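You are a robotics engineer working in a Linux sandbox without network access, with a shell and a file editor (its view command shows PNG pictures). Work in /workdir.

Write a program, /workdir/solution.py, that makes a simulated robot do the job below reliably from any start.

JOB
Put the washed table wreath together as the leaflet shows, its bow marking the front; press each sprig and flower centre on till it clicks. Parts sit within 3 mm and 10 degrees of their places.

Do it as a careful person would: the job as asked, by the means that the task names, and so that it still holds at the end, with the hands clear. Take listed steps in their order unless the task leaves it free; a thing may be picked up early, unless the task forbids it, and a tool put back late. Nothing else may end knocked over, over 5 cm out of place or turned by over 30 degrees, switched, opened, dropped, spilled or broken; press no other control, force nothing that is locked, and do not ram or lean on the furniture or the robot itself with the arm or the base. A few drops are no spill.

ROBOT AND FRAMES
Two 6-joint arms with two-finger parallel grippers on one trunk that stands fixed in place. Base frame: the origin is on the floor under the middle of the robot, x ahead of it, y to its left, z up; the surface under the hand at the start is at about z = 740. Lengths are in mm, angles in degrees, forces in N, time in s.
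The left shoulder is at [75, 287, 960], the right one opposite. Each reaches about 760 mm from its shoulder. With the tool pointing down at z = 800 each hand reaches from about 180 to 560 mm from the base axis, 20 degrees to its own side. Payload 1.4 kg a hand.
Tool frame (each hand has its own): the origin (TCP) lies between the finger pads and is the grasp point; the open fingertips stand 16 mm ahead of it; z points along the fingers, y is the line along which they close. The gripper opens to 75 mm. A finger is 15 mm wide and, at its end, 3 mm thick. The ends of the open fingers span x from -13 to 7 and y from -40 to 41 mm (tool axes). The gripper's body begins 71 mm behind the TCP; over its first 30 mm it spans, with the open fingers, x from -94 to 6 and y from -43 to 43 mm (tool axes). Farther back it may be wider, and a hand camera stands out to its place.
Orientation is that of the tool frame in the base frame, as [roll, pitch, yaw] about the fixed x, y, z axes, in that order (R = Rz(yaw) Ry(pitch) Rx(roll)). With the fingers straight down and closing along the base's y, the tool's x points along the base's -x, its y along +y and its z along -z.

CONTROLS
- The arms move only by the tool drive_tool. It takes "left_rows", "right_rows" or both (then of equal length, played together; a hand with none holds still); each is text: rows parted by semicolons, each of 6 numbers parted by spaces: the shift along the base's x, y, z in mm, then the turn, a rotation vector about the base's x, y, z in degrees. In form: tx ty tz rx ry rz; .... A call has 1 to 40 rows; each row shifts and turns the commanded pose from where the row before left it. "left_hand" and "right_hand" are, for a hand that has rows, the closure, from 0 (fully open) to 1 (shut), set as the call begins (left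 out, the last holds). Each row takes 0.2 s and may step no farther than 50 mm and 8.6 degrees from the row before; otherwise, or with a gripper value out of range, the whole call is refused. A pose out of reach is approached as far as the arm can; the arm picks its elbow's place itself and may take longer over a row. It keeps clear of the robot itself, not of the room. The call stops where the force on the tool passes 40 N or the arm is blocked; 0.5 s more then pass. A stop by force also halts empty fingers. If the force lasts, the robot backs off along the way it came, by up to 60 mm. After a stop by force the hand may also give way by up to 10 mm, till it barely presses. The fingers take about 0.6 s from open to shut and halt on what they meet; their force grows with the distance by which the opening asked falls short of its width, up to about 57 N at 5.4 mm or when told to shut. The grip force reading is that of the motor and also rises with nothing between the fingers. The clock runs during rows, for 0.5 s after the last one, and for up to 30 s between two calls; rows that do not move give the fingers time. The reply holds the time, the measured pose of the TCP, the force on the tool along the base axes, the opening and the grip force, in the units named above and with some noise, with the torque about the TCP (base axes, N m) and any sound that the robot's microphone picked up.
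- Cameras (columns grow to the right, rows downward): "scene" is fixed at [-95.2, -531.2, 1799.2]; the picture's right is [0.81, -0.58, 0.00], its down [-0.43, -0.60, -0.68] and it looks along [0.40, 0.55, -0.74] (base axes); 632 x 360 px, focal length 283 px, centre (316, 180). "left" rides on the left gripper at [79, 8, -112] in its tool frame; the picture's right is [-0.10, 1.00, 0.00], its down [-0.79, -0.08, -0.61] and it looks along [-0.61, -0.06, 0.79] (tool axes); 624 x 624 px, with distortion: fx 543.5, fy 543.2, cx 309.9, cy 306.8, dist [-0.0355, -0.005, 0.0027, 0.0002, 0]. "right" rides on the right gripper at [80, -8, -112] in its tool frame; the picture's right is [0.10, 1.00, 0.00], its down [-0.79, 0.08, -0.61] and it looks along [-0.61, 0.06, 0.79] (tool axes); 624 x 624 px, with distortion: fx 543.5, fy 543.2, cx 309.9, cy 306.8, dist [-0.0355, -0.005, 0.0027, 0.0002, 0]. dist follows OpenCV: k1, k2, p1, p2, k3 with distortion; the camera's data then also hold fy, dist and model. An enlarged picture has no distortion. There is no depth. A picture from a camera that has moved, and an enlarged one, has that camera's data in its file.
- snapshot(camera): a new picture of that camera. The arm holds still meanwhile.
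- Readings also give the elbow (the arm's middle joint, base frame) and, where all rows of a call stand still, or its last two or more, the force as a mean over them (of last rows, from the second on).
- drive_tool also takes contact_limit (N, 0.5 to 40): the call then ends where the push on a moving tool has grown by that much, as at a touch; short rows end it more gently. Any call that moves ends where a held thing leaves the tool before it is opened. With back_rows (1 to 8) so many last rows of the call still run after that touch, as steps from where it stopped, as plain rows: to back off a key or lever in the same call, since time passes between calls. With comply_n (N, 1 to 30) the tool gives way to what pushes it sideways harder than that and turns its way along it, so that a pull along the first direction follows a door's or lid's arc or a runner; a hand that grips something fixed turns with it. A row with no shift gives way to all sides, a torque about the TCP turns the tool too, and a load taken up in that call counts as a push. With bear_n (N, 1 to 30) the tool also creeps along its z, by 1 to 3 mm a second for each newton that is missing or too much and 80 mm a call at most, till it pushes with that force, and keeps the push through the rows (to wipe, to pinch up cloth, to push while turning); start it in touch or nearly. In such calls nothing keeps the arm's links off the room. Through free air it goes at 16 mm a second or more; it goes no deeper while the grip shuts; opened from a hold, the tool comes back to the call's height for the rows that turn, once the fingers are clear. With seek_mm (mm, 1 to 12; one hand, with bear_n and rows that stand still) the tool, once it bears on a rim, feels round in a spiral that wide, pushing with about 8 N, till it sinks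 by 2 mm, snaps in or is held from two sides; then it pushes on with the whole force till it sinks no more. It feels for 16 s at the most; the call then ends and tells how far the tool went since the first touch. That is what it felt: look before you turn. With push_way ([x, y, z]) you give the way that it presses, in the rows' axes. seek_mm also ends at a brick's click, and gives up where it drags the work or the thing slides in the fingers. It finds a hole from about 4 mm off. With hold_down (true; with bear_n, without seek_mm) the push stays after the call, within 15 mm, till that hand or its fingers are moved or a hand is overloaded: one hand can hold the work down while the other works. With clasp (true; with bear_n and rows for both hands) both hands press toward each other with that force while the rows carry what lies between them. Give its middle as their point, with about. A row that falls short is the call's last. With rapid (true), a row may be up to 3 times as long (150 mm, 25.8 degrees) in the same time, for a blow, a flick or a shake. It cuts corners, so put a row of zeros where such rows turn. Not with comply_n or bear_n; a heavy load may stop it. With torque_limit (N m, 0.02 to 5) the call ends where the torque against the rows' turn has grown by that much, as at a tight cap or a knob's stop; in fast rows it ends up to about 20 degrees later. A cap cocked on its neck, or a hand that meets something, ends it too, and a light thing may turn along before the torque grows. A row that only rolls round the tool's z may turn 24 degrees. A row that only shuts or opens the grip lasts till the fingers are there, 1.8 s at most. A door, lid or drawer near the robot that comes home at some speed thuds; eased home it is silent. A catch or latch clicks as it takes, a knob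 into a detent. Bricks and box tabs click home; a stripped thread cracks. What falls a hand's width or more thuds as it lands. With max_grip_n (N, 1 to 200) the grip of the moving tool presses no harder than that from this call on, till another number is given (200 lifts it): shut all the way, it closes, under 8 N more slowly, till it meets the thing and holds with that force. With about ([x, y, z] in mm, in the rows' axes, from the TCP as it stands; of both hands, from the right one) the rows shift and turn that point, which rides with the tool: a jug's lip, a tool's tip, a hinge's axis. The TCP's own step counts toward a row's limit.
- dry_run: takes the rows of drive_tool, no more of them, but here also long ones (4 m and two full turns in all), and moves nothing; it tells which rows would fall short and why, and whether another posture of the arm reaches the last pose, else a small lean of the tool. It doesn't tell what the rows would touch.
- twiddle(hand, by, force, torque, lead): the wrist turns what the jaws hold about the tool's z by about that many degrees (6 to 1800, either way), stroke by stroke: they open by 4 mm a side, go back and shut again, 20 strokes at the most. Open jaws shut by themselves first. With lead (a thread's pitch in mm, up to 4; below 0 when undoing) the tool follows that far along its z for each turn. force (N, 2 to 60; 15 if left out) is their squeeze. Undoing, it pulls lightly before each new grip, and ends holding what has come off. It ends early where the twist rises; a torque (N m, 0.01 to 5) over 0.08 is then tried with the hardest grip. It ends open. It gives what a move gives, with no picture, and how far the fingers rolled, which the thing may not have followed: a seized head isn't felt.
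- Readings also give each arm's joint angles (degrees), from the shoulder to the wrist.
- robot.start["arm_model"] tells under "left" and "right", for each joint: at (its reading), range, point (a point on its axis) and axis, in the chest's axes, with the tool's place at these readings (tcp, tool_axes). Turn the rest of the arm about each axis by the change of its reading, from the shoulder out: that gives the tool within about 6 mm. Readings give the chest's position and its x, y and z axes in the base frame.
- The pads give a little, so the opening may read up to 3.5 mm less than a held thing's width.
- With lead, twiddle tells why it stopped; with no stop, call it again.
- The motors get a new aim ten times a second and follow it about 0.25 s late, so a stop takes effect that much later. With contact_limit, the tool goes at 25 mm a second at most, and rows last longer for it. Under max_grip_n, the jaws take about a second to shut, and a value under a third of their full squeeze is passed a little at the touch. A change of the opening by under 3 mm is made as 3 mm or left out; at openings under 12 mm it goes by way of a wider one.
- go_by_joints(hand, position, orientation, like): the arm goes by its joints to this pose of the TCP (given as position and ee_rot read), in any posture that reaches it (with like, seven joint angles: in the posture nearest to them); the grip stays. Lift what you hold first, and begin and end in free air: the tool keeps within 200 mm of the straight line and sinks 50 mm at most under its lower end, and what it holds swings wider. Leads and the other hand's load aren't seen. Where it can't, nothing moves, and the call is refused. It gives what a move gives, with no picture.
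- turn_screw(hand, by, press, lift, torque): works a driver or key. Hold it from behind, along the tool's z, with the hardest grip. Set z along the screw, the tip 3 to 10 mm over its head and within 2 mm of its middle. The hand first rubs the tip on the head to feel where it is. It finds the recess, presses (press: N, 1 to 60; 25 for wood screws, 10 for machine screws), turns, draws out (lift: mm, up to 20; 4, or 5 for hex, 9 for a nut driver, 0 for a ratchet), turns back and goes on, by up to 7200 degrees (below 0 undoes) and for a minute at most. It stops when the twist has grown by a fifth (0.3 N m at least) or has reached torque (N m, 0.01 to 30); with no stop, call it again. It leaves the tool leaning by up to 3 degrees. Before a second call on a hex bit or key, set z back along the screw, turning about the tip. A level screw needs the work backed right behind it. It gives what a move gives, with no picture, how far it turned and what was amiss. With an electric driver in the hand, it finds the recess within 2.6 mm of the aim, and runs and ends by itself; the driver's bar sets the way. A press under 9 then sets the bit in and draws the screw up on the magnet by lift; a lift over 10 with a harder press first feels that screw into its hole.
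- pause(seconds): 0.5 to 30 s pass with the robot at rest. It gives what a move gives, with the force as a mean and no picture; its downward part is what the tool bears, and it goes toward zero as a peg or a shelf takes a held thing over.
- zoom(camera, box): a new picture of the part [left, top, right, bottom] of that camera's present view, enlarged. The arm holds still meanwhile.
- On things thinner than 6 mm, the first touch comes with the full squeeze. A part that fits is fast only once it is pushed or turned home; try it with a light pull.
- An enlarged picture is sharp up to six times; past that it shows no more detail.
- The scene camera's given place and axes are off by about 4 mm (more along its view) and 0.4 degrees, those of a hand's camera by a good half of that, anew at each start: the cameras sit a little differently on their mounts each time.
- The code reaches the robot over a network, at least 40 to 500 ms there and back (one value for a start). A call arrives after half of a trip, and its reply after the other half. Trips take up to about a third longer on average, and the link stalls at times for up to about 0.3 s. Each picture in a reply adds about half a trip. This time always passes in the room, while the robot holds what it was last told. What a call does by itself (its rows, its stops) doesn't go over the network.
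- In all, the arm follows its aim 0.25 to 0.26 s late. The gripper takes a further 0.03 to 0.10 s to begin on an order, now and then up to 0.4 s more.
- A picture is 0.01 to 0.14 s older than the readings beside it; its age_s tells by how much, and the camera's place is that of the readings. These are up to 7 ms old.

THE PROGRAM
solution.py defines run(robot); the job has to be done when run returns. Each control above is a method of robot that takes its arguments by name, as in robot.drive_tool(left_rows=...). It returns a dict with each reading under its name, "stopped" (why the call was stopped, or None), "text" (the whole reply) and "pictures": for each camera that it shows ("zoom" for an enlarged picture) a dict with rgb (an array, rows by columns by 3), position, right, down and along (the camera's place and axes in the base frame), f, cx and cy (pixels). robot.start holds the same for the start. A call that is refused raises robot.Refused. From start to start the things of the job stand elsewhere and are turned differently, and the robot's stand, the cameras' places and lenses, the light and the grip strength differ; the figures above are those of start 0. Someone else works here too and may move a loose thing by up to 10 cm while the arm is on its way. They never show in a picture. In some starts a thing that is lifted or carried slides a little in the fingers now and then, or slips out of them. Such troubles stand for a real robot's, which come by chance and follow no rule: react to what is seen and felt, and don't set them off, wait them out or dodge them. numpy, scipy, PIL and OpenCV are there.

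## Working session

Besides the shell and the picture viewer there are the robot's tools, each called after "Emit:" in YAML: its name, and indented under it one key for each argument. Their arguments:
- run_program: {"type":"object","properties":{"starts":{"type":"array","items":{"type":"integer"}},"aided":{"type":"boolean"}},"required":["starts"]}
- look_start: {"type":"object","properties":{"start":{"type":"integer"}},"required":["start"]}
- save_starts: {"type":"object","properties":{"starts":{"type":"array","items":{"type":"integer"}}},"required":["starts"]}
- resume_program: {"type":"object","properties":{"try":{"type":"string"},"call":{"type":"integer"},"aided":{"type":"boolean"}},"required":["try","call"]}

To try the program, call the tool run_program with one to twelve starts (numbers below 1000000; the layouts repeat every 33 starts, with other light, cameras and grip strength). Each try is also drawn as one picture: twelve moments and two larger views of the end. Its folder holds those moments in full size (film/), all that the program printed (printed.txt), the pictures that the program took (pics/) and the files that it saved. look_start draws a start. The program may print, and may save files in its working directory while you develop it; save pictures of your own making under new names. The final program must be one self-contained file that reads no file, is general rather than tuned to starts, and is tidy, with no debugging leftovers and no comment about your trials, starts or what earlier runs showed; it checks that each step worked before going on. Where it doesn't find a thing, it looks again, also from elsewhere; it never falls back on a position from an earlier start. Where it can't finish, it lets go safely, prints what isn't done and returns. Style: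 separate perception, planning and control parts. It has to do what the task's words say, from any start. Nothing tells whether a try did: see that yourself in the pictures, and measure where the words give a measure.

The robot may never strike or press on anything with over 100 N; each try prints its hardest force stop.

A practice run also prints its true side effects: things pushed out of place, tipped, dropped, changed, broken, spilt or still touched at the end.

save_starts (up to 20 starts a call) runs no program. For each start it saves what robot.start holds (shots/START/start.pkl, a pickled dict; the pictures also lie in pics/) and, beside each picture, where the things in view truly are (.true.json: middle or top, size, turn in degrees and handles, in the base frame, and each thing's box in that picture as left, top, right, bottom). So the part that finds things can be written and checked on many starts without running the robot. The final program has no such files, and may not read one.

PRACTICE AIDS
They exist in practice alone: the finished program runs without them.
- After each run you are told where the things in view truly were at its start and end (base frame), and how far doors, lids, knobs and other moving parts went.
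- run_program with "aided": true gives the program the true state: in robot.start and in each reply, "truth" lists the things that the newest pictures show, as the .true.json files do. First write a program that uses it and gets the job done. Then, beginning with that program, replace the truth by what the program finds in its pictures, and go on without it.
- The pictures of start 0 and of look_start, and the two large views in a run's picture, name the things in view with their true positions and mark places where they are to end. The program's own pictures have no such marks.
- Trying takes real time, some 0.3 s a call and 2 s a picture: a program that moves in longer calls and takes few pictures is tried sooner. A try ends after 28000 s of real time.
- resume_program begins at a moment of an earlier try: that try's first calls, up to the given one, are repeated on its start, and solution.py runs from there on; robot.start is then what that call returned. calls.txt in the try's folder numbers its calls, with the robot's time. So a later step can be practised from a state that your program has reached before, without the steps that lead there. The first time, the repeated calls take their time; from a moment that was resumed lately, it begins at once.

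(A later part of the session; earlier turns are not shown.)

```bash
cd /workdir && cat src/35_colour.py src/40_parts.py src/45_aim.py
```

```text
# ======================================================================================
# PERCEPTION: colours
# ======================================================================================

COLOURS = ("unseen", "other", "wood", "grey", "cream", "amber", "yellow", "pink", "purple", "red", "tube", "leaf", "dark")
CODE = {name: code for code, name in enumerate(COLOURS)}


def plate_colour(view, ring):
    """The colour of the plate inside the ring, which serves as this camera's white."""
    pixels = view.project(apply(ring, 50 * heading(np.arange(0, 360, 5.0)) + PLATE_TOP * Z))
    pixels = pixels[view.inside(pixels) & (sample(view.hidden, pixels) == 0)]
    return np.array([np.median(sample(view.rgb[..., channel], pixels)) for channel in range(3)], float)


def chroma(view, blur=0.8):
    """Per pixel, as logarithms and against the camera's white: red over green, blue over green, brightness."""
    red, green, blue = cv2.split(np.log((cv2.GaussianBlur(view.rgb.astype(np.float32), (0, 0), blur) / view.arm.white + 0.022).astype(np.float32)))
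    return red - green, blue - green, np.maximum(np.maximum(red, green), blue)


def label_colours(view):
    """For each pixel, the code of its colour."""
    red, blue, light = chroma(view, 0.8 * max(1.0, view.focal[0] / 1100))
    shaded = (light < -1.6) & (blue > -0.8) & (blue < -0.25) & (red < 0.1)
    tests = {
        "grey": (red > -0.16) & (red < 0.12) & (blue > -0.07) & (blue < 0.25) & (light > -1.3),
        "cream": (red > -0.03) & (red < 0.17) & (blue <= -0.07) & (blue > -0.5) & (light > -1.5),
        "amber": (red > 0.1) & (red < 0.5) & (blue < -0.42),
        "wood": (red > 0.1) & (red < 0.45) & (np.abs(blue + 1.35 * red) < 0.11 + 0.1 * red) & (light > -1.6),
        "yellow": (red > 0.1) & (red < 0.5) & (blue < -0.55 - 0.7 * red),
        "red": (red > 0.55) & (blue > -0.22),
        "pink": (red > 0.3) & (blue > 0.24 * red + 0.02),
        "purple": (blue > 0.3) & (blue > 1.3 * red) & (red > 0),
        "dark": ((red < -0.27) & (light < -0.8)) | ((red < -0.12) & (light < -2.0)) | shaded,
        "leaf": (red < -0.1 - 0.13 * (blue + 0.4)) & (red < 0.05) & (blue < -0.36) & (blue < 0.95 * red - 0.05) & ~shaded,
        "tube": (red < -0.16 + 0.21 * blue) & (blue < 0.95 * red - 0.05) & (blue > -1.15) & (light > -1.7),
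    }
    labels = np.full(red.shape, CODE["other"], np.uint8)
    for name, passed in tests.items():
        labels[passed] = CODE[name]
    tube = (labels == CODE["tube"]).astype(np.uint8)
    speck = cv2.getStructuringElement(cv2.MORPH_ELLIPSE, (2 * int(view.focal[0] / 200) + 1,) * 2)
    labels[tube > cv2.morphologyEx(tube, cv2.MORPH_OPEN, speck)] = CODE["leaf"]
    labels[view.hidden] = CODE["unseen"]
    return labels


class Evidence:
    """The colours in a few pictures, to be asked about points in space."""

    def __init__(self, views, blur=1.2):
        self.views, self.blur = views, blur
        self.labels = [view.labels for view in views]
        self.masks = {}

    def mask(self, index, names):
        if (index, names) not in self.masks:
            found = np.array([name in names for name in COLOURS], np.float32)[self.labels[index]]
            self.masks[index, names] = cv2.GaussianBlur(found, (0, 0), self.blur * self.views[index].focal[0] / 300)
        return self.masks[index, names]

    def count(self, points, names):
        """For points (rows, columns, 3): in how many pictures they have these colours, and in how many they show."""
        hits, seen = np.zeros((2,) + points.shape[:-1], np.float32)
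        for index, view in enumerate(self.views):
            pixels = view.project(points).astype(np.float32)
            hits += cv2.remap(self.mask(index, names), pixels, None, cv2.INTER_LINEAR)
            seen += cv2.remap(self.mask(index, COLOURS[1:]), pixels, None, cv2.INTER_LINEAR)
        return hits, seen

    def share(self, points, names):
        hits, seen = self.count(points, names)
        return hits / (seen + 0.15)

    def mean_share(self, points, names):
        hits, seen = self.count(points, names)
        return hits.mean(1) / (seen.mean(1) + 0.12)

    def masked(self, hulls):
        """The same evidence, with what the hulls of these point sets cover counted as unseen."""
        rest = copy(self)
        rest.labels = [np.where(fill_hulls(view, hulls), CODE["unseen"], labels) for view, labels in zip(self.views, self.labels)]
        rest.masks = {}
        return rest

    def without(self, parts):
        return self.masked([points for part in parts for points in part.outline()])

    def without_ring(self, world):
        hulls = [cylinder_points((0, 0, PLATE_TOP, PEG_TOP, RING_RADIUS + 12), 24)] + [cylinder_points(peg_cylinders(i)[1][:2] + (RING_TOP, STEM_TOP, 10)) for i in STEMS]
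        return self.masked([apply(world.ring, points) for points in hulls] + [points for part in world.fitted for points in part.outline()])


# ======================================================================================
# PERCEPTION: the loose parts, the trays, and what else stands on the table
# ======================================================================================

FOLIAGE = hoops((19, 15), (24, 6), (28, 17), (37, 17), (40, 6), (46, 14), (54, 8))
TUBE = hoops((2, 4.5), (8, 4.5), count=5)
BESIDE_TUBE = np.array([(0, side * aside, height) for side in (-1, 1) for aside, height in ((5, -5), (12.5, 2), (12.5, 7))])
PETALS = hoops((4, 12), (4, 18), (4, 22), count=12)
GROUND = ("wood", "grey", "cream")
OWN_COLOURS = {"leaf": ("leaf", "tube"), "berry": ("dark", "red"), "pink": ("pink",), "purple": ("purple",),
               "centre": ("yellow",), "candle": ("amber", "yellow", "wood")}

# What each part looks like: points in its frame, their colours, and their weight.
LOOKS = {
    "leaf": [(FOLIAGE, OWN_COLOURS["leaf"], 0.8), (hoops((66, 8)), OWN_COLOURS["leaf"], -0.05)],
    "berry": [(FOLIAGE, OWN_COLOURS["berry"], 0.8), (hoops((56, 5)), ("red",), 0.2)],
    "pink": [(PETALS, ("pink",), 1.0), (hoops((4, 30), count=12), ("pink",), -0.4)],
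    "purple": [(PETALS, ("purple",), 1.0), (hoops((4, 30), count=12), ("purple",), -0.4)],
    "centre": [(hoops((2, 7), (8, 8), (14, 7)), ("yellow",), 1.1), (hoops((4, 20), count=12), COLOURS[1:], -0.6),
               (hoops((4, 20), count=12), GROUND, 0.6)],
    "candle": [(hoops((96, 2), (101, 2), count=4), OWN_COLOURS["candle"], 0.7), (hoops((90, 17), (90, 22), count=10), ("cream", "grey"), 0.25),
               (hoops((90, 15), count=10), OWN_COLOURS["candle"], -0.8), (hoops((25, 18), (50, 18), (75, 18)), ("cream",), 0.3)],
}

# How each part can rest: the tilt of its axis, and the height of its middle over the floor.
RESTS = {"sprig": ((0, 30.5), (90, 15.5)), "flower": ((0, 14.0), (0, 4.0)), "centre": ((0, 8.0),), "candle": ((0, 53.5),)}


def resting_frames(family, values):
    """Frames from rows of: the middle's x, y and z, the axis' bearing, and its tilt."""
    rotation = turn(Z, values[..., 3]) @ turn(Y, values[..., 4])
    return pose(values[..., :3] - rotation[..., 2] * SHAPES[family][-1][1] / 2, rotation)


def likeness(evidence, kind, frames):
    """How well a part in each of these frames would explain the pictures (up to about 1)."""
    total = sum(weight * evidence.mean_share(apply(frames, points), names) for points, names, weight in LOOKS[kind])
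    if FAMILY[kind] == "sprig":
        total += np.where(frames[:, 2, 2] > 0.7, 0.08, 0.35 * evidence.mean_share(apply(frames, TUBE), ("tube",)))
    return total


def climb(score, start, spread, rounds=7, count=70, lean=False):
    """The values near the start that score best, found by sampling ever more narrowly, or else along the ridge that shows."""
    rng, best, spread = np.random.default_rng(0), np.array(start, float), np.diag(np.array(spread, float))
    for _ in range(rounds):
        steps = rng.normal(size=(count // 2, len(best))) @ spread
        trials = best + np.vstack([steps, -steps, 0 * best])
        good = trials[np.argsort(score(trials))[-count // 9:]]
        spread = np.linalg.cholesky(0.3 * spread.T @ spread + 0.7 * (good - best).T @ (good - best) / len(good)).T if lean else 0.72 * spread
        best = good.mean(0)
    return best, float(score(best[None])[0])


class SprigMatch:
    """The likeness of a sprig in given frames, made keener: its crown's outline has to take in the
    whole patch of its colours and no ground, and the tube of one that lies has to stick out."""

    SIDES = heading(np.arange(0.0, 360, 15))[:, :2].T

    def __init__(self, evidence, kind):
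        worths = np.array([1.0 if name in OWN_COLOURS[kind] else -0.5 * (name in GROUND) for name in COLOURS], np.float32)
        worths[CODE["tube"]] = 0.2
        self.evidence, self.kind = evidence, kind
        self.sums = [np.cumsum(cv2.GaussianBlur(worths[labels], (0, 0), 1.5), 1) for labels in evidence.labels]

    def covered(self, view, sums, frames):
        """The worth of all that lies within the crown's outline, in square millimetres."""
        pixels = view.project(apply(frames, CROWN)).astype(np.float32)
        corners = np.take_along_axis(pixels, (pixels @ self.SIDES).argmax(1)[..., None], 1)
        steps = np.repeat((np.roll(corners, -1, 1) - corners) / 4, 4, 1)
        at = corners[:, :1] + np.cumsum(steps, 1) - steps / 2
        rises = steps[..., 1] * ((at[..., 1] > 0) & (at[..., 1] < len(sums) - 1))
        return (cv2.remap(sums, at, None, cv2.INTER_LINEAR, borderMode=cv2.BORDER_REPLICATE) * rises).sum(1) / view.scale(frames[0, :3, 3])**2

    def __call__(self, frames):
        evidence, kind = self.evidence, self.kind
        crown = sum(self.covered(view, sums, frames) for view, sums in zip(evidence.views, self.sums)) / max(len(self.sums), 1)
        tube = np.where(frames[:, 2, 2] > 0.7, -0.03, -0.2 * evidence.mean_share(apply(frames, BESIDE_TUBE), OWN_COLOURS[kind]))
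        return likeness(evidence, kind, frames) + crown / 3200 + tube


def fit_rests(match, family, near, floor, reach):
    """For each way in which such a part can rest: the frame near this spot that matches best, and how well."""
    found, steps = [], np.linspace(-reach, reach, 5)
    for tilt, height in RESTS[family]:
        def score(values):
            strain = ((values[:, 2] - floor - height) / 2.5)**2 + ((values[:, 4] - tilt) / 5)**2
            return match(resting_frames(family, values)) - 0.01 * strain
        starts = []
        for yaws in np.arange(0, 360, 20).reshape(6, 3) if tilt else [[0]]:
            trials = np.stack(grid(near[0] + steps, near[1] + steps, [floor + height], yaws, [tilt]), 1)
            worths = score(trials)
            starts.append((worths.max(), trials[worths.argmax()]))
        fits = [climb(score, start, (4, 4, 2, 10 * bool(tilt), 3 * bool(tilt))) for _, start in sorted(starts, key=lambda pair: -pair[0])[:3]]
        values, worth = max(fits, key=lambda fit: fit[1])
        found.append((resting_frames(family, values), worth))
    return found


def refit(views, part, world, others, reach):
    """The part's frame as the pictures have it, and its likeness; its neighbours are left out of them.
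    How it rests is judged by its earlier pictures too."""
    near = [other for other in others + world.fitted if other is not part and norm(other.middle - part.middle) < 120]
    present, earlier = (Evidence(pictures).without(near) for pictures in (views, part.views))
    match, recall = (SprigMatch(evidence, part.kind) if part.family == "sprig" else partial(likeness, evidence, part.kind) for evidence in (present, earlier))
    fits = fit_rests(match, part.family, part.middle, world.floor(part.middle), reach)
    frame, _ = max(fits, key=lambda fit: fit[1] + 0.7 * recall(fit[0][None])[0])
    return frame, likeness(present, part.kind, frame[None])[0]


def level_cells(area, cell, height):
    return np.stack(np.meshgrid(np.arange(*area[0], cell), np.arange(*area[1], cell), [height], indexing="ij"), -1)[:, :, 0]


def apart(part, others):
    """Whether the part can lie where it does, given the others."""
    return all(norm(part.middle - other.middle) > 0.85 * (part.radius + other.radius) for other in others)


def heat_map(evidence, kind, cells):
    """For each cell of the floor, how much it looks as if such a part were there."""
    def share(level, names, size):
        return cv2.blur(evidence.share(cells + level * Z, names), (size, size))
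    own = OWN_COLOURS[kind]
    if kind == "candle":
        return share(98, own, 2) * share(90, ("cream", "grey"), 13)**2
    if kind == "centre":
        return share(6, own, 4) * share(0, GROUND, 15)
    return share(10, own, 11) if FAMILY[kind] == "flower" else np.maximum(share(14, own, 9), share(40, own, 9))


def find_parts(evidence, wanted, area, world):
    """The likeliest parts in the area (ranges of x and y), at most the wanted number of each kind."""
    cells, found = level_cells(area, 3.0, TRAY_Z), []
    in_reach = np.hypot(cells[..., 0] - SHOULDER[0], np.abs(cells[..., 1]) - SHOULDER[1]) < REACH
    for kind, count in wanted.items():
        heat, fits, radius = heat_map(evidence, kind, cells) * in_reach, [], SHAPES[FAMILY[kind]][-1][2]
        while count and heat.max() > 0.25 and len(fits) < 2 * count + 5:
            near = cells[np.unravel_index(heat.argmax(), heat.shape)]
            rests = fit_rests(partial(likeness, evidence, kind), FAMILY[kind], near, world.floor(near), 18.0 if FAMILY[kind] == "sprig" else 6.0)
            frame, worth = max(rests, key=lambda fit: fit[1])
            part = Part(kind, frame)
            heat[(norm((cells - near)[..., :2]) < radius + 6) | (norm((cells - part.middle)[..., :2]) < radius + 12)] = 0
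            sightings = evidence.count(apply(frame[None], LOOKS[kind][0][0]), COLOURS[1:])[1].mean()
            fits += [(worth * min(1, (sightings + 1) / 3), part)] if worth > 0.5 else []
        kept = []
        for _, part in sorted(fits, key=lambda pair: -pair[0]):
            if len(kept) < count and apart(part, kept + world.fitted + world.loose):
                kept.append(part)
        found += kept
        if kind == "candle":
            evidence = evidence.without(kept)
    for part in found + [part for part in found if part.family == "sprig"]:
        views = [view for view in evidence.views if view.inside(view.project(part.middle))]
        part.frame, part.views = refit(views, part, world, found + world.loose, 16.0 if part.family == "sprig" else 2.0)[0], views
    return found


def find_wreath(evidence, world):
    """The ring after it has been moved, by its pale plate, its bow, its pegs and what is on it; None if it isn't seen."""
    pale, filled = ("grey", "cream"), [seat for step in world.steps for seat in step if seat.filled]
    rounds = ((hoops((PLATE_TOP, 48), (PLATE_TOP, 60), (PLATE_TOP, 114), count=24), 1.0),
              (hoops((RING_TOP, 80), (RING_TOP, 96), (TABLE_Z, 130), count=24), -1.0))
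    pegs = np.array([(x, y, level) for x, y, low, high, _ in world.bare_pegs() for level in np.arange(low + 2, high, 4)] or [RING_TOP * Z])

    def frames(values):
        return pose(values[:, :3], turn(Z, values[:, 3]))

    def plate(values):
        return sum(weight * evidence.mean_share(apply(frames(values), points), pale) for points, weight in rounds)

    def score(values):
        rings = frames(values)
        parts = sum(likeness(evidence, seat.kind, seat.frame(rings)) for seat in filled) / max(len(filled), 4)
        return (plate(values) + parts + evidence.mean_share(apply(rings, BOW), ("red",)) / 2
                + evidence.mean_share(apply(rings, pegs), ("leaf", "tube", "dark")) / 2 + rings[:, :3, 0] @ world.ring[:3, 0] / 20)
    steps = np.arange(-120, 121, 5.0)
    trials = np.stack(grid(world.ring[0, 3] + steps, world.ring[1, 3] + steps, [0], [0]), 1)
    trials = trials[plate(trials).argmax()] + np.stack(grid((-4, 0, 4), (-4, 0, 4), [0], np.arange(0, 360, 2.5)), 1)
    values, worth = climb(score, trials[score(trials).argmax()], (3, 3, 0, 2))
    return frames(values[None])[0] if worth > 0.8 else None


def looks_empty(views, seat, world):
    """Whether the pictures show the place of the seat's part, and no such part there."""
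    points, names, _ = LOOKS[seat.kind][0]
    hits, seen = Evidence(views).count(apply(seat.frame(world.ring)[None], points), names)
    return seen.mean() > 0.3 and hits.sum() < 0.25 * seen.sum()


def rectangle(half, step=12.0):
    """Points along a rectangle's sides, without its corners."""
    x, y = (np.arange(-size + 18, size - 17, step) for size in half)
    return np.array([(a, side * half[1], 0) for a in x for side in (-1, 1)] + [(side * half[0], b, 0) for b in y for side in (-1, 1)])


def find_tray(evidence, area):
    """The frame of the grey tray in the area, with x along it and away from the robot; None if there is none."""
    def score(values, band):
        frames = pose(values[:, :3], turn(Z, values[:, 3]))
        inner, outer = apply(frames, rectangle(TRAY_HALF - band)), apply(frames, rectangle(TRAY_HALF + band))
        return evidence.mean_share(inner, ("grey", "cream")) - evidence.mean_share(outer, ("grey", "cream")) / 2 + evidence.mean_share(outer, ("wood",)) / 2

    cells = level_cells(area, 6.0, RIM_TOP)
    grey = evidence.share(cells, ("grey", "cream")) - evidence.share(cells, ("wood",))
    trials = []
    for yaw in np.arange(0, 180, 4):
        kernel = np.zeros((71, 71), np.float32)
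        for band in (-9, 9):
            spots = np.round(rectangle(TRAY_HALF + band, 5.0) @ turn(Z, yaw).T / 6).astype(int) + 35
            kernel[spots[:, 0], spots[:, 1]] = -np.sign(band)
        fit = cv2.filter2D(grey, -1, kernel / np.abs(kernel).sum(), borderType=cv2.BORDER_CONSTANT)
        trials.append((fit.max(), np.r_[cells[np.unravel_index(fit.argmax(), fit.shape)], yaw]))
    values = climb(lambda v: score(v, 5.0), max(trials, key=lambda pair: pair[0])[1], (5, 5, 3, 2), 5)[0]
    values, worth = climb(lambda v: score(v, 2.0), values, (2, 2, 2, 0.7), 5)
    return pose(values[:3] * [1, 1, 0], turn(Z, (values[3] + 90) % 180 - 90)) if worth > 0.55 else None


def find_clutter(evidence, area, world):
    """Where the table is bare, and columns for all that stands on it and is not known."""
    cell = 10.0
    cells = level_cells(area, cell, TABLE_Z)
    wood, seen = evidence.count(cells, ("wood",))
    flat = cells.reshape(-1, 3)
    known = np.min([solid.distance(flat) for solid in world.floors()[1:] + world.fixtures() + world.part_solids()], 0).reshape(wood.shape) < 30
    foreign = (seen > 0.5) & (wood < 0.25 * seen) & (wood < 0.9) & ~known & (cells[..., 0] > world.ring[0, 3] - 100)
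    foreign = cv2.morphologyEx(foreign.astype(np.uint8), cv2.MORPH_OPEN, np.ones((3, 3), np.uint8), borderType=cv2.BORDER_REPLICATE) > 0
    heights = np.zeros(wood.shape)
    for level in np.arange(0.0, 270, 30):
        foreign &= evidence.count(cells + level * Z, ("wood",))[0] < 0.9
        heights[foreign] = level + 30
    columns = []
    for i, j in np.ndindex(len(cells) // 2, cells.shape[1] // 2):
        height = heights[2 * i:2 * i + 2, 2 * j:2 * j + 2].max()
        if height:
            columns.append(Solid(pose(cells[2 * i, 2 * j] + [5, 5, height / 2]), (10, 10, height / 2)))
    return flat[((wood > 0.8 * seen) & (seen > 0.9)).ravel()], columns


# ======================================================================================
# PERCEPTION: a part in the fingers, and the seat under it
# ======================================================================================

# What shows of each part: convex pieces, with how ragged their outline is, and the colours that they have.
GAUGES = {"sprig": [(hoops((1.5, 6.5), (15, 6.5), count=24), 0.6), (hoops((15, 9), (19, 22.5), (37, 18), (61, 10), count=24), 5.0)],
          "flower": [(hoops((1.5, 9), (4, 23), (8, 23), count=24), 2.5)], "centre": [(hoops((1.3, 9), (16, 9), count=24), 0.6)],
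          "candle": [(hoops((2, 24.8), (87.5, 24.8), count=48), 0.6)]}
GAUGE_COLOURS = {**OWN_COLOURS, "berry": ("dark", "red", "leaf", "tube"), "pink": ("pink", "red"), "candle": GROUND}


def in_sight(view, points, solids, holder, start=4.0):
    """Which of the points the picture shows, past the solids and the holder's gripper."""
    lines = points[:, None] + unit(view.eye - points)[:, None] * np.arange(start, 130, 4.0)[:, None]
    centres, radii = gripper_balls(holder.hand, round(holder.width))
    fingers = radii < 14.5
    pixels = view.project(points)
    return (view.inside(pixels, 6) & (clearance(lines, 0.0, solids, 3.0) > 0)
            & (ball_gap(lines, np.zeros(lines.shape[1]), apply(holder.tool, centres[fingers]), radii[fingers]) > 0.8)
            & ((view.arm is holder) | (sample(view.hidden, pixels) == 0)))


def locate_ring(views, world, holder):
    """The ring as the holder's camera has it, fitted to its bare pegs; the other pictures' cameras are set right on it.
    Also gives the share of the pegs' outline that matched."""
    cylinders, parts = world.bare_pegs(), world.fitted + [holder.held]
    solids = [solid for part in parts for solid in part.solids(3.0 * (part.family == "sprig"))]
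    leaves = [part.outline()[1] for part in parts + world.loose if part.kind == "leaf"]
    colours, cameras, pivot = [peg_colour(view) for view in views], [view.pose for view in views], pose(PEG_TOP * Z)
    slack = np.r_[2.5, 2.5, 0.7, 0.15, 0.15, 1.5, np.concatenate([np.r_[1, 1, 1, 0.15, 0.15, 0.15] * (view.arm is not holder) for view in views])]

    def placed(values):
        own, *others = (values * slack).reshape(-1, 6)
        return nudged(world.ring @ pivot, own) @ inverse(pivot), list(map(nudged, cameras, others))

    values, ring, share = np.zeros(len(slack)), world.ring, 0.0
    for reach in (5.0, 3.0, 1.8, 1.2):
        matches, asked = [], 0
        for view, colour in zip(views, colours):
            points, normals = cylinder_outline(view, ring, cylinders, 1.5)
            pixels, scale = view.project(apply(ring, points)), view.scale(apply(ring, PEG_TOP * Z))
            shown = in_sight(view, apply(ring, points), solids, holder) & (sample(fill_hulls(view, leaves), pixels) == 0)
            edges, found = find_edges(*colour, pixels[shown], normals[shown], reach * scale, 4.0)
            matches.append((view, points[shown][found], normals[shown][found] / scale, edges[found]))
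            asked += shown.sum()

        def gaps(values):
            frame, moved = placed(values)
            return np.concatenate([((view.project(apply(frame, points), camera) - edges) * normals).sum(1)
                                   for (view, points, normals, edges), camera in zip(matches, moved)])

        def misfit(values):
            across = gaps(values)
            return np.r_[np.sign(across) * np.sqrt(np.log1p((4 * across / reach)**2)), values]
        values = least_squares(misfit, values, method="lm").x
        ring, moved = placed(values)
        for view, camera in zip(views, moved):
            view.pose = camera
        share = (np.abs(gaps(values)) < 0.6).sum() / (asked + 3)
    return ring, share


def hull_outline(view, frame, points, step):
    """Evenly spaced points on the outline of a convex body, and the outward directions there, all in its frame."""
    pixels = view.project(apply(frame, points))
    loop = cv2.convexHull(pixels.astype(np.float32), returnPoints=False)[:, 0]
    loop = np.r_[loop, loop[0]]
    length = np.r_[0, np.cumsum(norm(np.diff(pixels[loop], axis=0)))] / view.scale(frame[:3, 3])
    marks = np.arange(0, length[-1], step)

    def along(values, lead):
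        return np.stack([np.interp((marks + lead) % length[-1], length, column) for column in values[loop].T], -1)
    normals = unit(along(pixels, 0.5) - along(pixels, -0.5))[:, ::-1] * [1, -1]
    return along(points, 0), normals @ view.pose[:3, :2].T @ frame[:3, :3]


class HeldSight:
    """One picture of a held part, to be asked how well poses of that part fit it."""

    def __init__(self, view, holder, world):
        part, self.view, self.scale = holder.held, view, view.scale(holder.held.middle)
        self.gauges = GAUGES[part.family]
        nearer = [other for other in world.fitted if norm(other.middle - view.eye) < norm(part.middle - view.eye) and other.length > 99]
        covered = fill_hulls(view, [apply(holder.tool, corners) for side in (-1, 1) for corners in finger_corners(holder.width, side)]
                             + [points for other in nearer for points in other.outline()])
        seen = (cv2.distanceTransform(1 - covered, cv2.DIST_L2, 3) > 1.2 * self.scale) & ~view.hidden
        own = np.isin(view.labels, [CODE[name] for name in GAUGE_COLOURS[part.kind]])
        layers = np.dstack([seen, own, np.dstack(chroma(view)) * [2, 2, 1]]).astype(np.float32)
        self.layers = [cv2.GaussianBlur(layer, (0, 0), 0.2 * self.scale) for layer in (layers[..., :2], layers[..., 2:])]

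    def probes(self, frame, spread):
        """For each piece: pairs of points (the part's frame) just inside and outside its outline, and their weight."""
        found = []
        for index, (body, ragged) in enumerate(self.gauges):
            step = max(1.5, spread, ragged / 2)
            points, outward = hull_outline(self.view, frame, body, step)
            for other, rough in self.gauges[:index] + self.gauges[index + 1:]:
                hull = cv2.convexHull(self.view.project(apply(frame, other)).astype(np.float32))
                free = np.array([cv2.pointPolygonTest(hull, pixel, True) for pixel in self.view.project(apply(frame, points))]) < -0.6 * rough * self.scale
                points, outward = points[free], outward[free]
            depths = np.hypot(ragged * np.array([0.4, 1.0, 1.4]), spread * np.array([0.3, 0.6, 1.0]))[:, None, None]
            pairs = np.stack([points - depths * outward, points + depths * outward]).reshape(2, -1, 3)
            found += [(pairs, ragged < 1, step / 3 / (2.5 + 1.2 * ragged))] if len(points) else []
        return found

    def match(self, frames, probes):
        """For each frame: how much of the outline shows a step out of the part's colours, and how much of it is in sight."""
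        matched, asked = np.zeros((2, len(frames)))
        for pairs, clean, weight in probes:
            pixels = [self.view.project(apply(frames, points)).astype(np.float32) for points in pairs]
            (inner, outer), tints = ([cv2.remap(layer, at, None, cv2.INTER_LINEAR) for at in pixels] for layer in self.layers)
            step = np.maximum(1 - outer[..., 1], clean * np.minimum(norm(tints[0] - tints[1]) / 0.4, 1))
            seen = weight * inner[..., 0] * outer[..., 0]
            matched, asked = matched + (seen * inner[..., 1] * step).sum(1), asked + seen.sum(1)
        return matched, asked


def locate_held(views, holder, world):
    """The held part's frame in the tool's, and the share of its outline that matched.
    It is most likely where it was thought to be, but may have slid and turned between the pads."""
    sights = [HeldSight(view, holder, world) for view in views]
    pivot, tool = pose(apply(holder.in_hand, holder.hold.height * Z)), holder.tool
    slack = np.array([2.2, 0.7, 2.2, 2.0, 2.5, 2.0])

    def in_hand(values):
        return pivot @ pose(values[..., :3], from_rotvec(values[..., 3:])) @ inverse(pivot) @ holder.in_hand

    def matcher(values, spread):
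        probes = [sight.probes(tool @ in_hand(values), spread) for sight in sights]
        return lambda trials: np.sum([sight.match(tool @ in_hand(trials), own) for sight, own in zip(sights, probes)], 0)

    def scorer(values, spread):
        match = matcher(values, spread)

        def score(trials):
            (matched, asked), strain = match(trials), (trials / slack)**2
            return matched - 0.3 * asked - 0.25 * strain[:, 1] - 1.6 * np.log1p(np.delete(strain, 1, 1).sum(1) / 3)
        return score

    def refine(values):
        for spread, reach in ((3.0, 1.3), (1.3, 0.7)):
            values, worth = climb(scorer(values, spread), values, slack * reach, 9, 120, lean=True)
        return worth, values

    slips = []
    for swing in np.arange(-48, 49, 8):
        trials = np.stack(grid(np.arange(-33, 34, 3), [0], np.arange(-33, 34, 3), [0], [swing], [0]), 1)
        trials = trials[np.min([solid.distance(apply(inverse(in_hand(trials)), pivot[:3, 3])) for solid in Part(holder.held.kind, pose()).solids()], 0) < 4]
        worths = scorer(np.r_[0, 0, 0, 0, swing, 0], 4.0)(trials)
        slips.append((worths.max(), trials[worths.argmax()]))
    starts = [np.zeros(6)] + [values for _, values in sorted(slips, key=lambda slip: -slip[0])[:2]]
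    values = max(map(refine, starts), key=lambda fit: fit[0])[1]
    matched, asked = matcher(values, 1.3)(values[None])[:, 0]
    return in_hand(values), float(matched / (asked + 3))
```

```bash
cd /workdir && cat src/50_routes.py src/70_control.py
```

```text
# ======================================================================================
# PLANNING: routes through free air, and places to look from
# ======================================================================================

class NoWay(Exception):
    """A step can't be planned, or didn't go as planned."""


class Dropped(NoWay):
    """A part has left the fingers."""

    def __init__(self, part):
        super().__init__(f"a {part.kind} part slipped out of the fingers")
        self.part = part


class Moved(NoWay):
    """A part isn't where it was last seen."""

    def __init__(self, part):
        super().__init__(f"a {part.kind} part is no longer where it was seen")
        self.part = part


TRAVEL_GAP = 14.0
ORIENTATIONS = tool_down(*grid(np.arange(0, 360, 15), np.arange(-30, 76, 12.5), np.arange(-30, 31, 15)))


def gaps_at(arm, joints, solids, width=None, limit=25.0):
    """How far the arm stays from the solids in each of these postures."""
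    centres, radii = arm.balls(joints, arm.width if width is None else width, loaded=True)
    return np.minimum(clearance(centres, radii, solids, limit), arm.own_gap(joints) + TRAVEL_GAP)


def joint_line(first, second, step=2.0):
    count = int(np.ceil(np.abs(second - first).max() / step)) + 1
    return first + (second - first) * np.linspace(0, 1, count + 1)[1:, None]


def travel(first, second):
    """A measure for the length of a move between postures."""
    return norm((second - first) * [1, 1, 0.8, 0.6, 0.5, 0.4])


def lifted(arm, joints):
    """Postures above this one, some of them drawn in toward the shoulder."""
    tool = arm.tool_at(joints)
    up, back = grid((35, 70, 110, 160), (0, 40, 90))
    higher = arm.solve(shifted(tool, up[:, None] * Z - back[:, None] * unit((tool[:3, 3] - arm.kinematics.base) * [1, 1, 0])))
    return list(higher[arm.margin(higher) > 2]) + [joints + [0, -step, 0, 0, 0, 0] for step in (8, 18)]


def plan_route(arm, goal, solids):
    """Postures to pass on the way to the goal: straight if that is free, else over the top; None if all is blocked."""
    gap = min(TRAVEL_GAP, gaps_at(arm, np.array([arm.joints, goal]), solids).min() - 1.0)
    known = {}

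    def free(first, second):
        key = (first.tobytes(), second.tobytes())
        if key not in known:
            known[key] = gaps_at(arm, joint_line(first, second), solids, limit=TRAVEL_GAP).min() >= gap
        return known[key]

    if free(arm.joints, goal):
        return [goal]
    home, outs, ins = arm.home, lifted(arm, arm.joints), lifted(arm, goal)
    routes = [[via] for via in outs + ins + [home]] + [[a, b] for a in outs + [home] for b in ins + [home]]
    routes += [[a, home, b] for a in outs for b in ins]
    routes = [[arm.joints] + route + [goal] for route in routes]
    for route in sorted(routes, key=lambda r: sum(map(travel, r, r[1:])) + 5 * len(r)):
        if all(map(free, route, route[1:])):
            return route[1:]
    return None


def viewpoints(arm, target, distances, solids, rows=(-130,), gap=TRAVEL_GAP + 4):
    """Free postures whose camera has the target at these distances and picture rows; also the cameras."""
    distance, row = grid(distances, rows)
    sights = unit(np.c_[0 * row, row, np.full(len(row), 543.0)]) * distance[:, None]
    spots = apply(arm.mount, sights)
    tools = pose(target - np.einsum("oij,sj->osi", ORIENTATIONS, spots), ORIENTATIONS[:, None]).reshape(-1, 4, 4)
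    joints = arm.solve(tools)
    joints = joints[arm.margin(joints) > 4]
    joints = joints[gaps_at(arm, joints, solids, limit=gap + 1) > gap]
    return joints, arm.tool_at(joints) @ arm.mount


def elevation(cameras, target):
    return 90 - angle_between(cameras[..., :3, 3] - target, Z)


def in_short_order(start, postures):
    """The postures in an order that needs little travel."""
    left, ordered = list(postures), []
    while left:
        start = left.pop(int(np.argmin([travel(start, joints) for joints in left])))
        ordered.append(start)
    return ordered


def varied_views(arm, ring, solids, count):
    """Postures that see the ring and differ from each other as much as they can."""
    middle = apply(ring, RING_TOP * Z)
    joints, cameras = viewpoints(arm, middle, (250, 310, 380), solids, rows=(-110,), gap=28)
    joints = joints[(elevation(cameras, middle) > 33) & (arm.margin(joints) > 9) & (np.abs(joints[:, 4] - 90) < 42)]
    chosen = [joints[norm(joints - joints.mean(0)).argmin()]]
    while len(chosen) < count:
        chosen.append(joints[np.min([norm((joints - c) * [1.5, 1, 1, 1, 1, 0.6]) for c in chosen], 0).argmax()])
    return chosen


def seen_by(cameras, points, open_fingers=True):
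    """For each hand camera and each point, whether it shows the point beside or between the fingers."""
    local = apply(inverse(cameras), points)
    across, down = np.abs(local[..., 0] / local[..., 2]), local[..., 1] / local[..., 2]
    return (local[..., 2] > 0) & (down > -0.5) & (((across < 0.5) & (down < -0.2)) | (open_fingers & (across < 0.17) & (down < 0.25)))


def close_views(arm, part, over, solids):
    """Postures near the one over a part that see it from above, and from half-way up and another side."""
    joints, cameras = viewpoints(arm, part.middle, (200, 260), solids, rows=(-120,))
    if not len(joints):
        return []
    rise, way = elevation(cameras, part.middle), travel(joints, over) / 2
    change = angle_between(cameras[:, :3, 3] - part.middle, apply(arm.tool_at(over), arm.mount[:3, 3]) - part.middle)
    return [joints[np.argmin(way + np.abs(rise - 48) - np.minimum(change, 45))], joints[np.argmin(way - rise)]]


def covering_views(arm, cells, solids, most, distances=(270, 350, 440)):
    """Postures from which the cells are all seen steeply, if they can be, and twice."""
    aims = cells[np.linspace(0, len(cells) - 1, min(len(cells), 14)).astype(int)]
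    joints, cameras = map(np.concatenate, zip(*[viewpoints(arm, aim, distances, solids, rows=(-190,)) for aim in aims]))
    sight = cameras[:, None, :3, 3] - cells
    worth = seen_by(cameras, cells, not arm.held) * np.clip(unit(sight)[..., 2] - 0.45, 0, 0.45) * np.clip(380 / norm(sight), 0, 1)
    worth *= (1 - np.abs(joints[:, 4] - 90) / 250 - np.abs(joints[:, 5]) / 900)[:, None]
    lacking, chosen = np.ones(len(cells)), []
    while len(chosen) < most:
        best = int((worth @ lacking**2).argmax())
        if chosen and worth[best] @ lacking**2 < 0.004 * len(cells):
            break
        chosen.append(joints[best])
        lacking *= 1 - 1.6 * worth[best]
        worth[norm(cameras[:, :3, 3] - cameras[best, :3, 3]) < 50] = 0
    return in_short_order(arm.joints, chosen)


def side_views(helper, holder, target, solids, world, count):
    """Postures from which the helper sees the lower end of what the holder holds, from differing sides."""
    mouth, radius, is_sprig = holder.held.frame[:3, 3], holder.held.shape[0][2], holder.held.family == "sprig"
    joints, cameras = viewpoints(helper, (mouth + target) / 2, (190, 260, 340), solids, rows=(-150,))
    low = np.abs(elevation(cameras, mouth) - 25) < 23
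    joints, eyes, rise = joints[low], cameras[low, :3, 3], elevation(cameras[low], mouth)
    if not len(joints):
        return []
    blinds = [solid for part in world.fitted for solid in part.solids()]
    greens = [solid for part in world.fitted + world.loose if is_sprig and part.kind == "leaf" for solid in part.solids(8.0)]

    def sight_gap(point, start):
        lines = point + unit(eyes - point)[:, None] * np.arange(start, 150, 5.0)[:, None]
        return np.minimum(clearance(lines, 0.0, blinds, 6.0), ball_gap(lines, np.zeros(lines.shape[1]), *holder.balls(holder.joints, holder.width)))
    behind = mouth + unit(mouth - eyes)[:, None] * np.arange(0, 500, 12.0)[:, None]
    costs = (strain(helper, joints) + norm(eyes - mouth) / 120 + ((rise - 17) / (10 if is_sprig else 18))**2 + travel(helper.joints, joints) / 80
             + np.clip(4 - sight_gap(mouth, radius + 3), 0, 6) * 2 + np.clip(3 - sight_gap(target, 8), 0, 3)
             + np.clip(4 - clearance(behind, 0.0, greens, 6.0), 0, 8) / 3)
    sides, chosen = [bearing(holder.tool[:3, 0] if abs(holder.tool[2, 0]) < 0.9 else holder.tool[:3, 2])], []
    for _ in range(count):
        alike = np.cos(np.radians(bearing(eyes - mouth) - sides[-1]))**2
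        best = (costs + 6 * alike).argmin()
        if chosen and (alike[best] > 0.7 or costs[best] > 14):
            break
        chosen.append(joints[best])
        sides.append(bearing(eyes[best] - mouth))
    return chosen


def run_up(arm, tool, pivot, rise):
    """Gives postures for heights over a pose. On the way down the tool turns a little about the pivot,
    so that every joint keeps moving."""
    def postures(heights, turns):
        return arm.solve(pose(pivot + heights[:, None] * Z, from_rotvec(turns * heights[:, None] / rise)) @ pose(-pivot) @ tool)
    turns = np.stack(grid(*[np.linspace(-0.32, 0.32, 7) * rise] * 3), 1)
    starts = postures(np.full(len(turns), rise), turns)
    moves = np.abs(starts - arm.solve(tool))
    worth = np.minimum(moves / (rise / 8), 1).min(1) - 0.2 * moves.max(1) / rise - 0.1 * norm(turns) / rise
    best = turns[np.where(arm.margin(starts) > 0.5, worth, -9).argmax()]
    return lambda *heights: postures(np.linspace(*heights), best)


# ======================================================================================
# CONTROL: all calls to the robot
# ======================================================================================

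class Servo:
    """The command that one arm has been given. Each joint trails it by its friction, so it is led by that much."""

    DRAG = np.array([0.4, 0.7, 0.45, 0.25, 0.35, 0.35])
    PLAY = np.array([0.15, 0, 0, 0, 0, 0])

    def __init__(self, arm):
        self.arm = arm
        self.restart()

    def restart(self):
        self.goal, self.lead = self.arm.joints.copy(), np.zeros(6)
        self.aim = self.arm.kinematics.forward(self.goal + self.arm.play)

    def resume(self, aims):
        """After a touch, the command lies on the rows' line, as far along as the tool got."""
        way = np.concatenate([between(first, second, 12) for first, second in zip(aims, aims[1:])])
        self.goal = self.arm.joints.copy()
        self.aim = way[norm(way[:, :3, 3] - self.arm.kinematics.forward(self.goal)[:3, 3]).argmin()]

    def row(self, joints):
        self.lead = np.clip(self.lead + 3 * (joints - self.goal), -self.DRAG, self.DRAG)
        self.arm.play = np.clip(self.arm.play + joints - self.goal, -self.PLAY, self.PLAY)
        self.goal = joints
        wanted = self.arm.kinematics.forward(joints + self.lead)
        step = np.round(np.r_[wanted[:3, 3] - self.aim[:3, 3], to_rotvec(wanted[:3, :3] @ self.aim[:3, :3].T)], 1)
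        self.aim = pose(self.aim[:3, 3] + step[:3], from_rotvec(step[3:]) @ self.aim[:3, :3])
        return " ".join(f"{value:.1f}" for value in step), self.aim

    @property
    def error(self):
        """How far the tool is from where it is wanted: in millimetres, a degree counting as five."""
        wanted, tool = self.arm.tool_at(self.goal), self.arm.tool
        return max(norm(wanted[:3, 3] - tool[:3, 3]), 5 * norm(to_rotvec(wanted[:3, :3] @ tool[:3, :3].T)))

    def learn(self, gain):
        """The arm has come to rest in free air: the command is taken to be off by a share of what the arm is."""
        self.aim = self.arm.kinematics.forward(self.goal + self.lead + gain * (self.arm.joints - self.goal))


class Driver:
    def __init__(self, robot, arms, world):
        self.robot, self.arms, self.world = robot, arms, world
        self.servos = {arm: Servo(arm) for arm in arms}
        self.lens = {arm: View(robot.start["pictures"][arm.hand]) for arm in arms}
        self.clicked = False

    def other(self, arm):
        return self.arms[1 - self.arms.index(arm)]

    def obstacles(self, arm, without=None):
        return self.world.solids(without) + self.other(arm).solids()

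    def drive(self, arm, rows, opening=None, **options):
        if opening is not None:
            options[arm.hand + "_hand"] = float(np.clip(1 - opening / WIDE_OPEN, 0, 1))
        reply = self.robot.drive_tool(**{arm.hand + "_rows": ";".join(rows)}, **options)
        for sound in re.findall("snap|pop", str(reply.get("heard", ""))):
            self.clicked = sound == "snap"
        for each in self.arms:
            each.take_in(reply)
        return reply

    def follow(self, arm, path, opening=None, **options):
        """Drive through the postures, one for each row. Tells whether the arm got through."""
        servo, through = self.servos[arm], True
        for first in range(0, len(path), 40):
            before = servo.aim
            rows, aims = zip(*[servo.row(joints) for joints in path[first:first + 40]])
            try:
                reply = self.drive(arm, rows, opening, **options)
            except self.robot.Refused as refusal:
                servo.resume((before, before))
                raise NoWay(f"a move was refused: {refusal}") from refusal
            if reply["stopped"] or "out of reach" in reply["text"]:
                servo.resume((before,) + aims) if "on the row's line" in reply["text"] else servo.restart()
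                through = False
                break
        for each in self.arms:
            if each.held and not each.held.fills(each.width + 2):
                raise Dropped(each.release())
        return through

    def glide(self, arm, stations, pace=1.0):
        """Postures for a smooth run through the stations, starting and ending slowly."""
        fine = [self.servos[arm].goal[None]]
        for station in stations:
            fine.append(joint_line(fine[-1][-1], station, 1.0))
        fine = np.vstack(fine)
        tools = arm.tool_at(fine)
        shift = norm(np.diff(tools[:, :3, 3], axis=0))
        swing = norm(to_rotvec(tools[1:, :3, :3] @ np.swapaxes(tools[:-1, :3, :3], 1, 2)))
        effort = np.r_[0, np.cumsum(np.max([shift / 34, swing / 6.2, np.abs(np.diff(fine, axis=0)).max(1) / 6.5], 0) / pace)]
        steps = np.ones(int(np.ceil(effort[-1])) + 3)
        steps[:2], steps[-2:] = steps[:2] * (0.35, 0.7), steps[-2:] * (0.6, 0.25)
        marks = np.cumsum(steps) / steps.sum() * effort[-1]
        return np.stack([np.interp(marks, effort, column) for column in fine.T], -1)

    def try_to_go(self, arm, goal, within=40.0, room=TRAVEL_GAP - 1):
        """Move through free air to a posture, if the other arm leaves room for it; tells whether the tool got within so many mm."""
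        clear = gaps_at(arm, goal[None], self.other(arm).solids())[0] > room
        route = plan_route(arm, goal, self.obstacles(arm)) if clear else None
        if not route or not self.follow(arm, np.vstack([self.glide(arm, route, 0.75 if arm.held else 1.0), goal])):
            return False
        servo = self.servos[arm]
        servo.learn(np.clip(servo.error / 16, 0.3, 0.9))
        return servo.error < within

    def go(self, arm, goal, room=TRAVEL_GAP - 1):
        """Move to a posture; the other arm makes way if it has to and is empty."""
        other = self.other(arm)
        outward = np.array([-1.0, 0, 0, 0, 0, 0]) * other.kinematics.signs * np.sign(-other.kinematics.base[1])
        for swing in (0, 30, 50, 50):
            if self.try_to_go(arm, goal, 16.0, room):
                return
            if not other.held and travel(other.joints, other.home + swing * outward) > 4:
                self.try_to_go(other, other.home + swing * outward)
        raise NoWay(f"the {arm.hand} arm didn't get where it was sent")

    def go_home(self, arm):
        if travel(arm.joints, arm.home) > 4:
            self.go(arm, arm.home)

    def line(self, arm, tool, step=8.0, **options):
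        """Move the tool straight to a pose. Tells whether it got through."""
        start = arm.tool_at(self.servos[arm].goal)
        swing = norm(to_rotvec(tool[:3, :3] @ start[:3, :3].T))
        path = arm.solve(between(start, tool, int(np.ceil(max(norm(tool[:3, 3] - start[:3, 3]) / step, swing / 3, 1)))))
        reachable = np.cumprod(arm.margin(path) > 0).sum()
        return bool(reachable) and self.follow(arm, path[:reachable], **options) and reachable == len(path)

    def approach(self, arm, tool, step=6.0):
        """Move straight to a pose, but stop at anything that is in the way."""
        return self.line(arm, tool, step, contact_limit=24)

    def shift(self, arm, step, pace=8.0):
        return self.line(arm, shifted(arm.tool_at(self.servos[arm].goal), step), pace)

    def land(self, arm, ramp):
        """Back up to the start of a ramp of postures and come down it, so that no joint sticks.
        Tells whether nothing was in the way."""
        servo = self.servos[arm]
        free = self.follow(arm, np.vstack([(servo.goal + ramp[0]) / 2, ramp[0], ramp])) and servo.error < 14.0
        if free:
            servo.learn(0.6)
        return free

    def bear_down(self, arm, posture, point, force):
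        """From a posture, push straight down at a point with this force. Tells whether the arm got through."""
        lean = force * arm.yielding(posture, point)
        loaded = posture + lean * min(1.0, 12.5 / max(np.abs(lean).max(), 1.0))
        limits = arm.kinematics.limits + np.array([3, -3])
        return self.follow(arm, joint_line(self.servos[arm].goal, np.clip(loaded, *limits.T), 1.5))

    def grip(self, arm, opening):
        self.drive(arm, ["0 0 0 0 0 0"], opening)

    def look(self, arm, target=None, span=0.0):
        """A picture from the hand's camera; with a target, enlarged to show that many millimetres around it."""
        if target is None:
            reply = self.robot.snapshot(camera=arm.hand)
        else:
            lens = self.lens[arm]
            lens.pose = arm.tool @ arm.mount
            half = np.clip(span * lens.scale(target) / 2, 52, lens.size.min() / 2)
            middle = np.clip(lens.project(target), half, lens.size - half)
            reply = self.robot.zoom(camera=arm.hand, box=[int(value) for value in np.r_[middle - half, middle + half]])
        view = View(next(iter(reply["pictures"].values())))
        view.arm, view.joints = arm, arm.kinematics.inverse(view.stated @ inverse(arm.stated_mount)) - arm.play
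        view.pose = arm.tool_at(view.joints) @ arm.mount
        view.hidden = gripper_mask(view, arm.tool_at(view.joints), arm.width)
        return view
```

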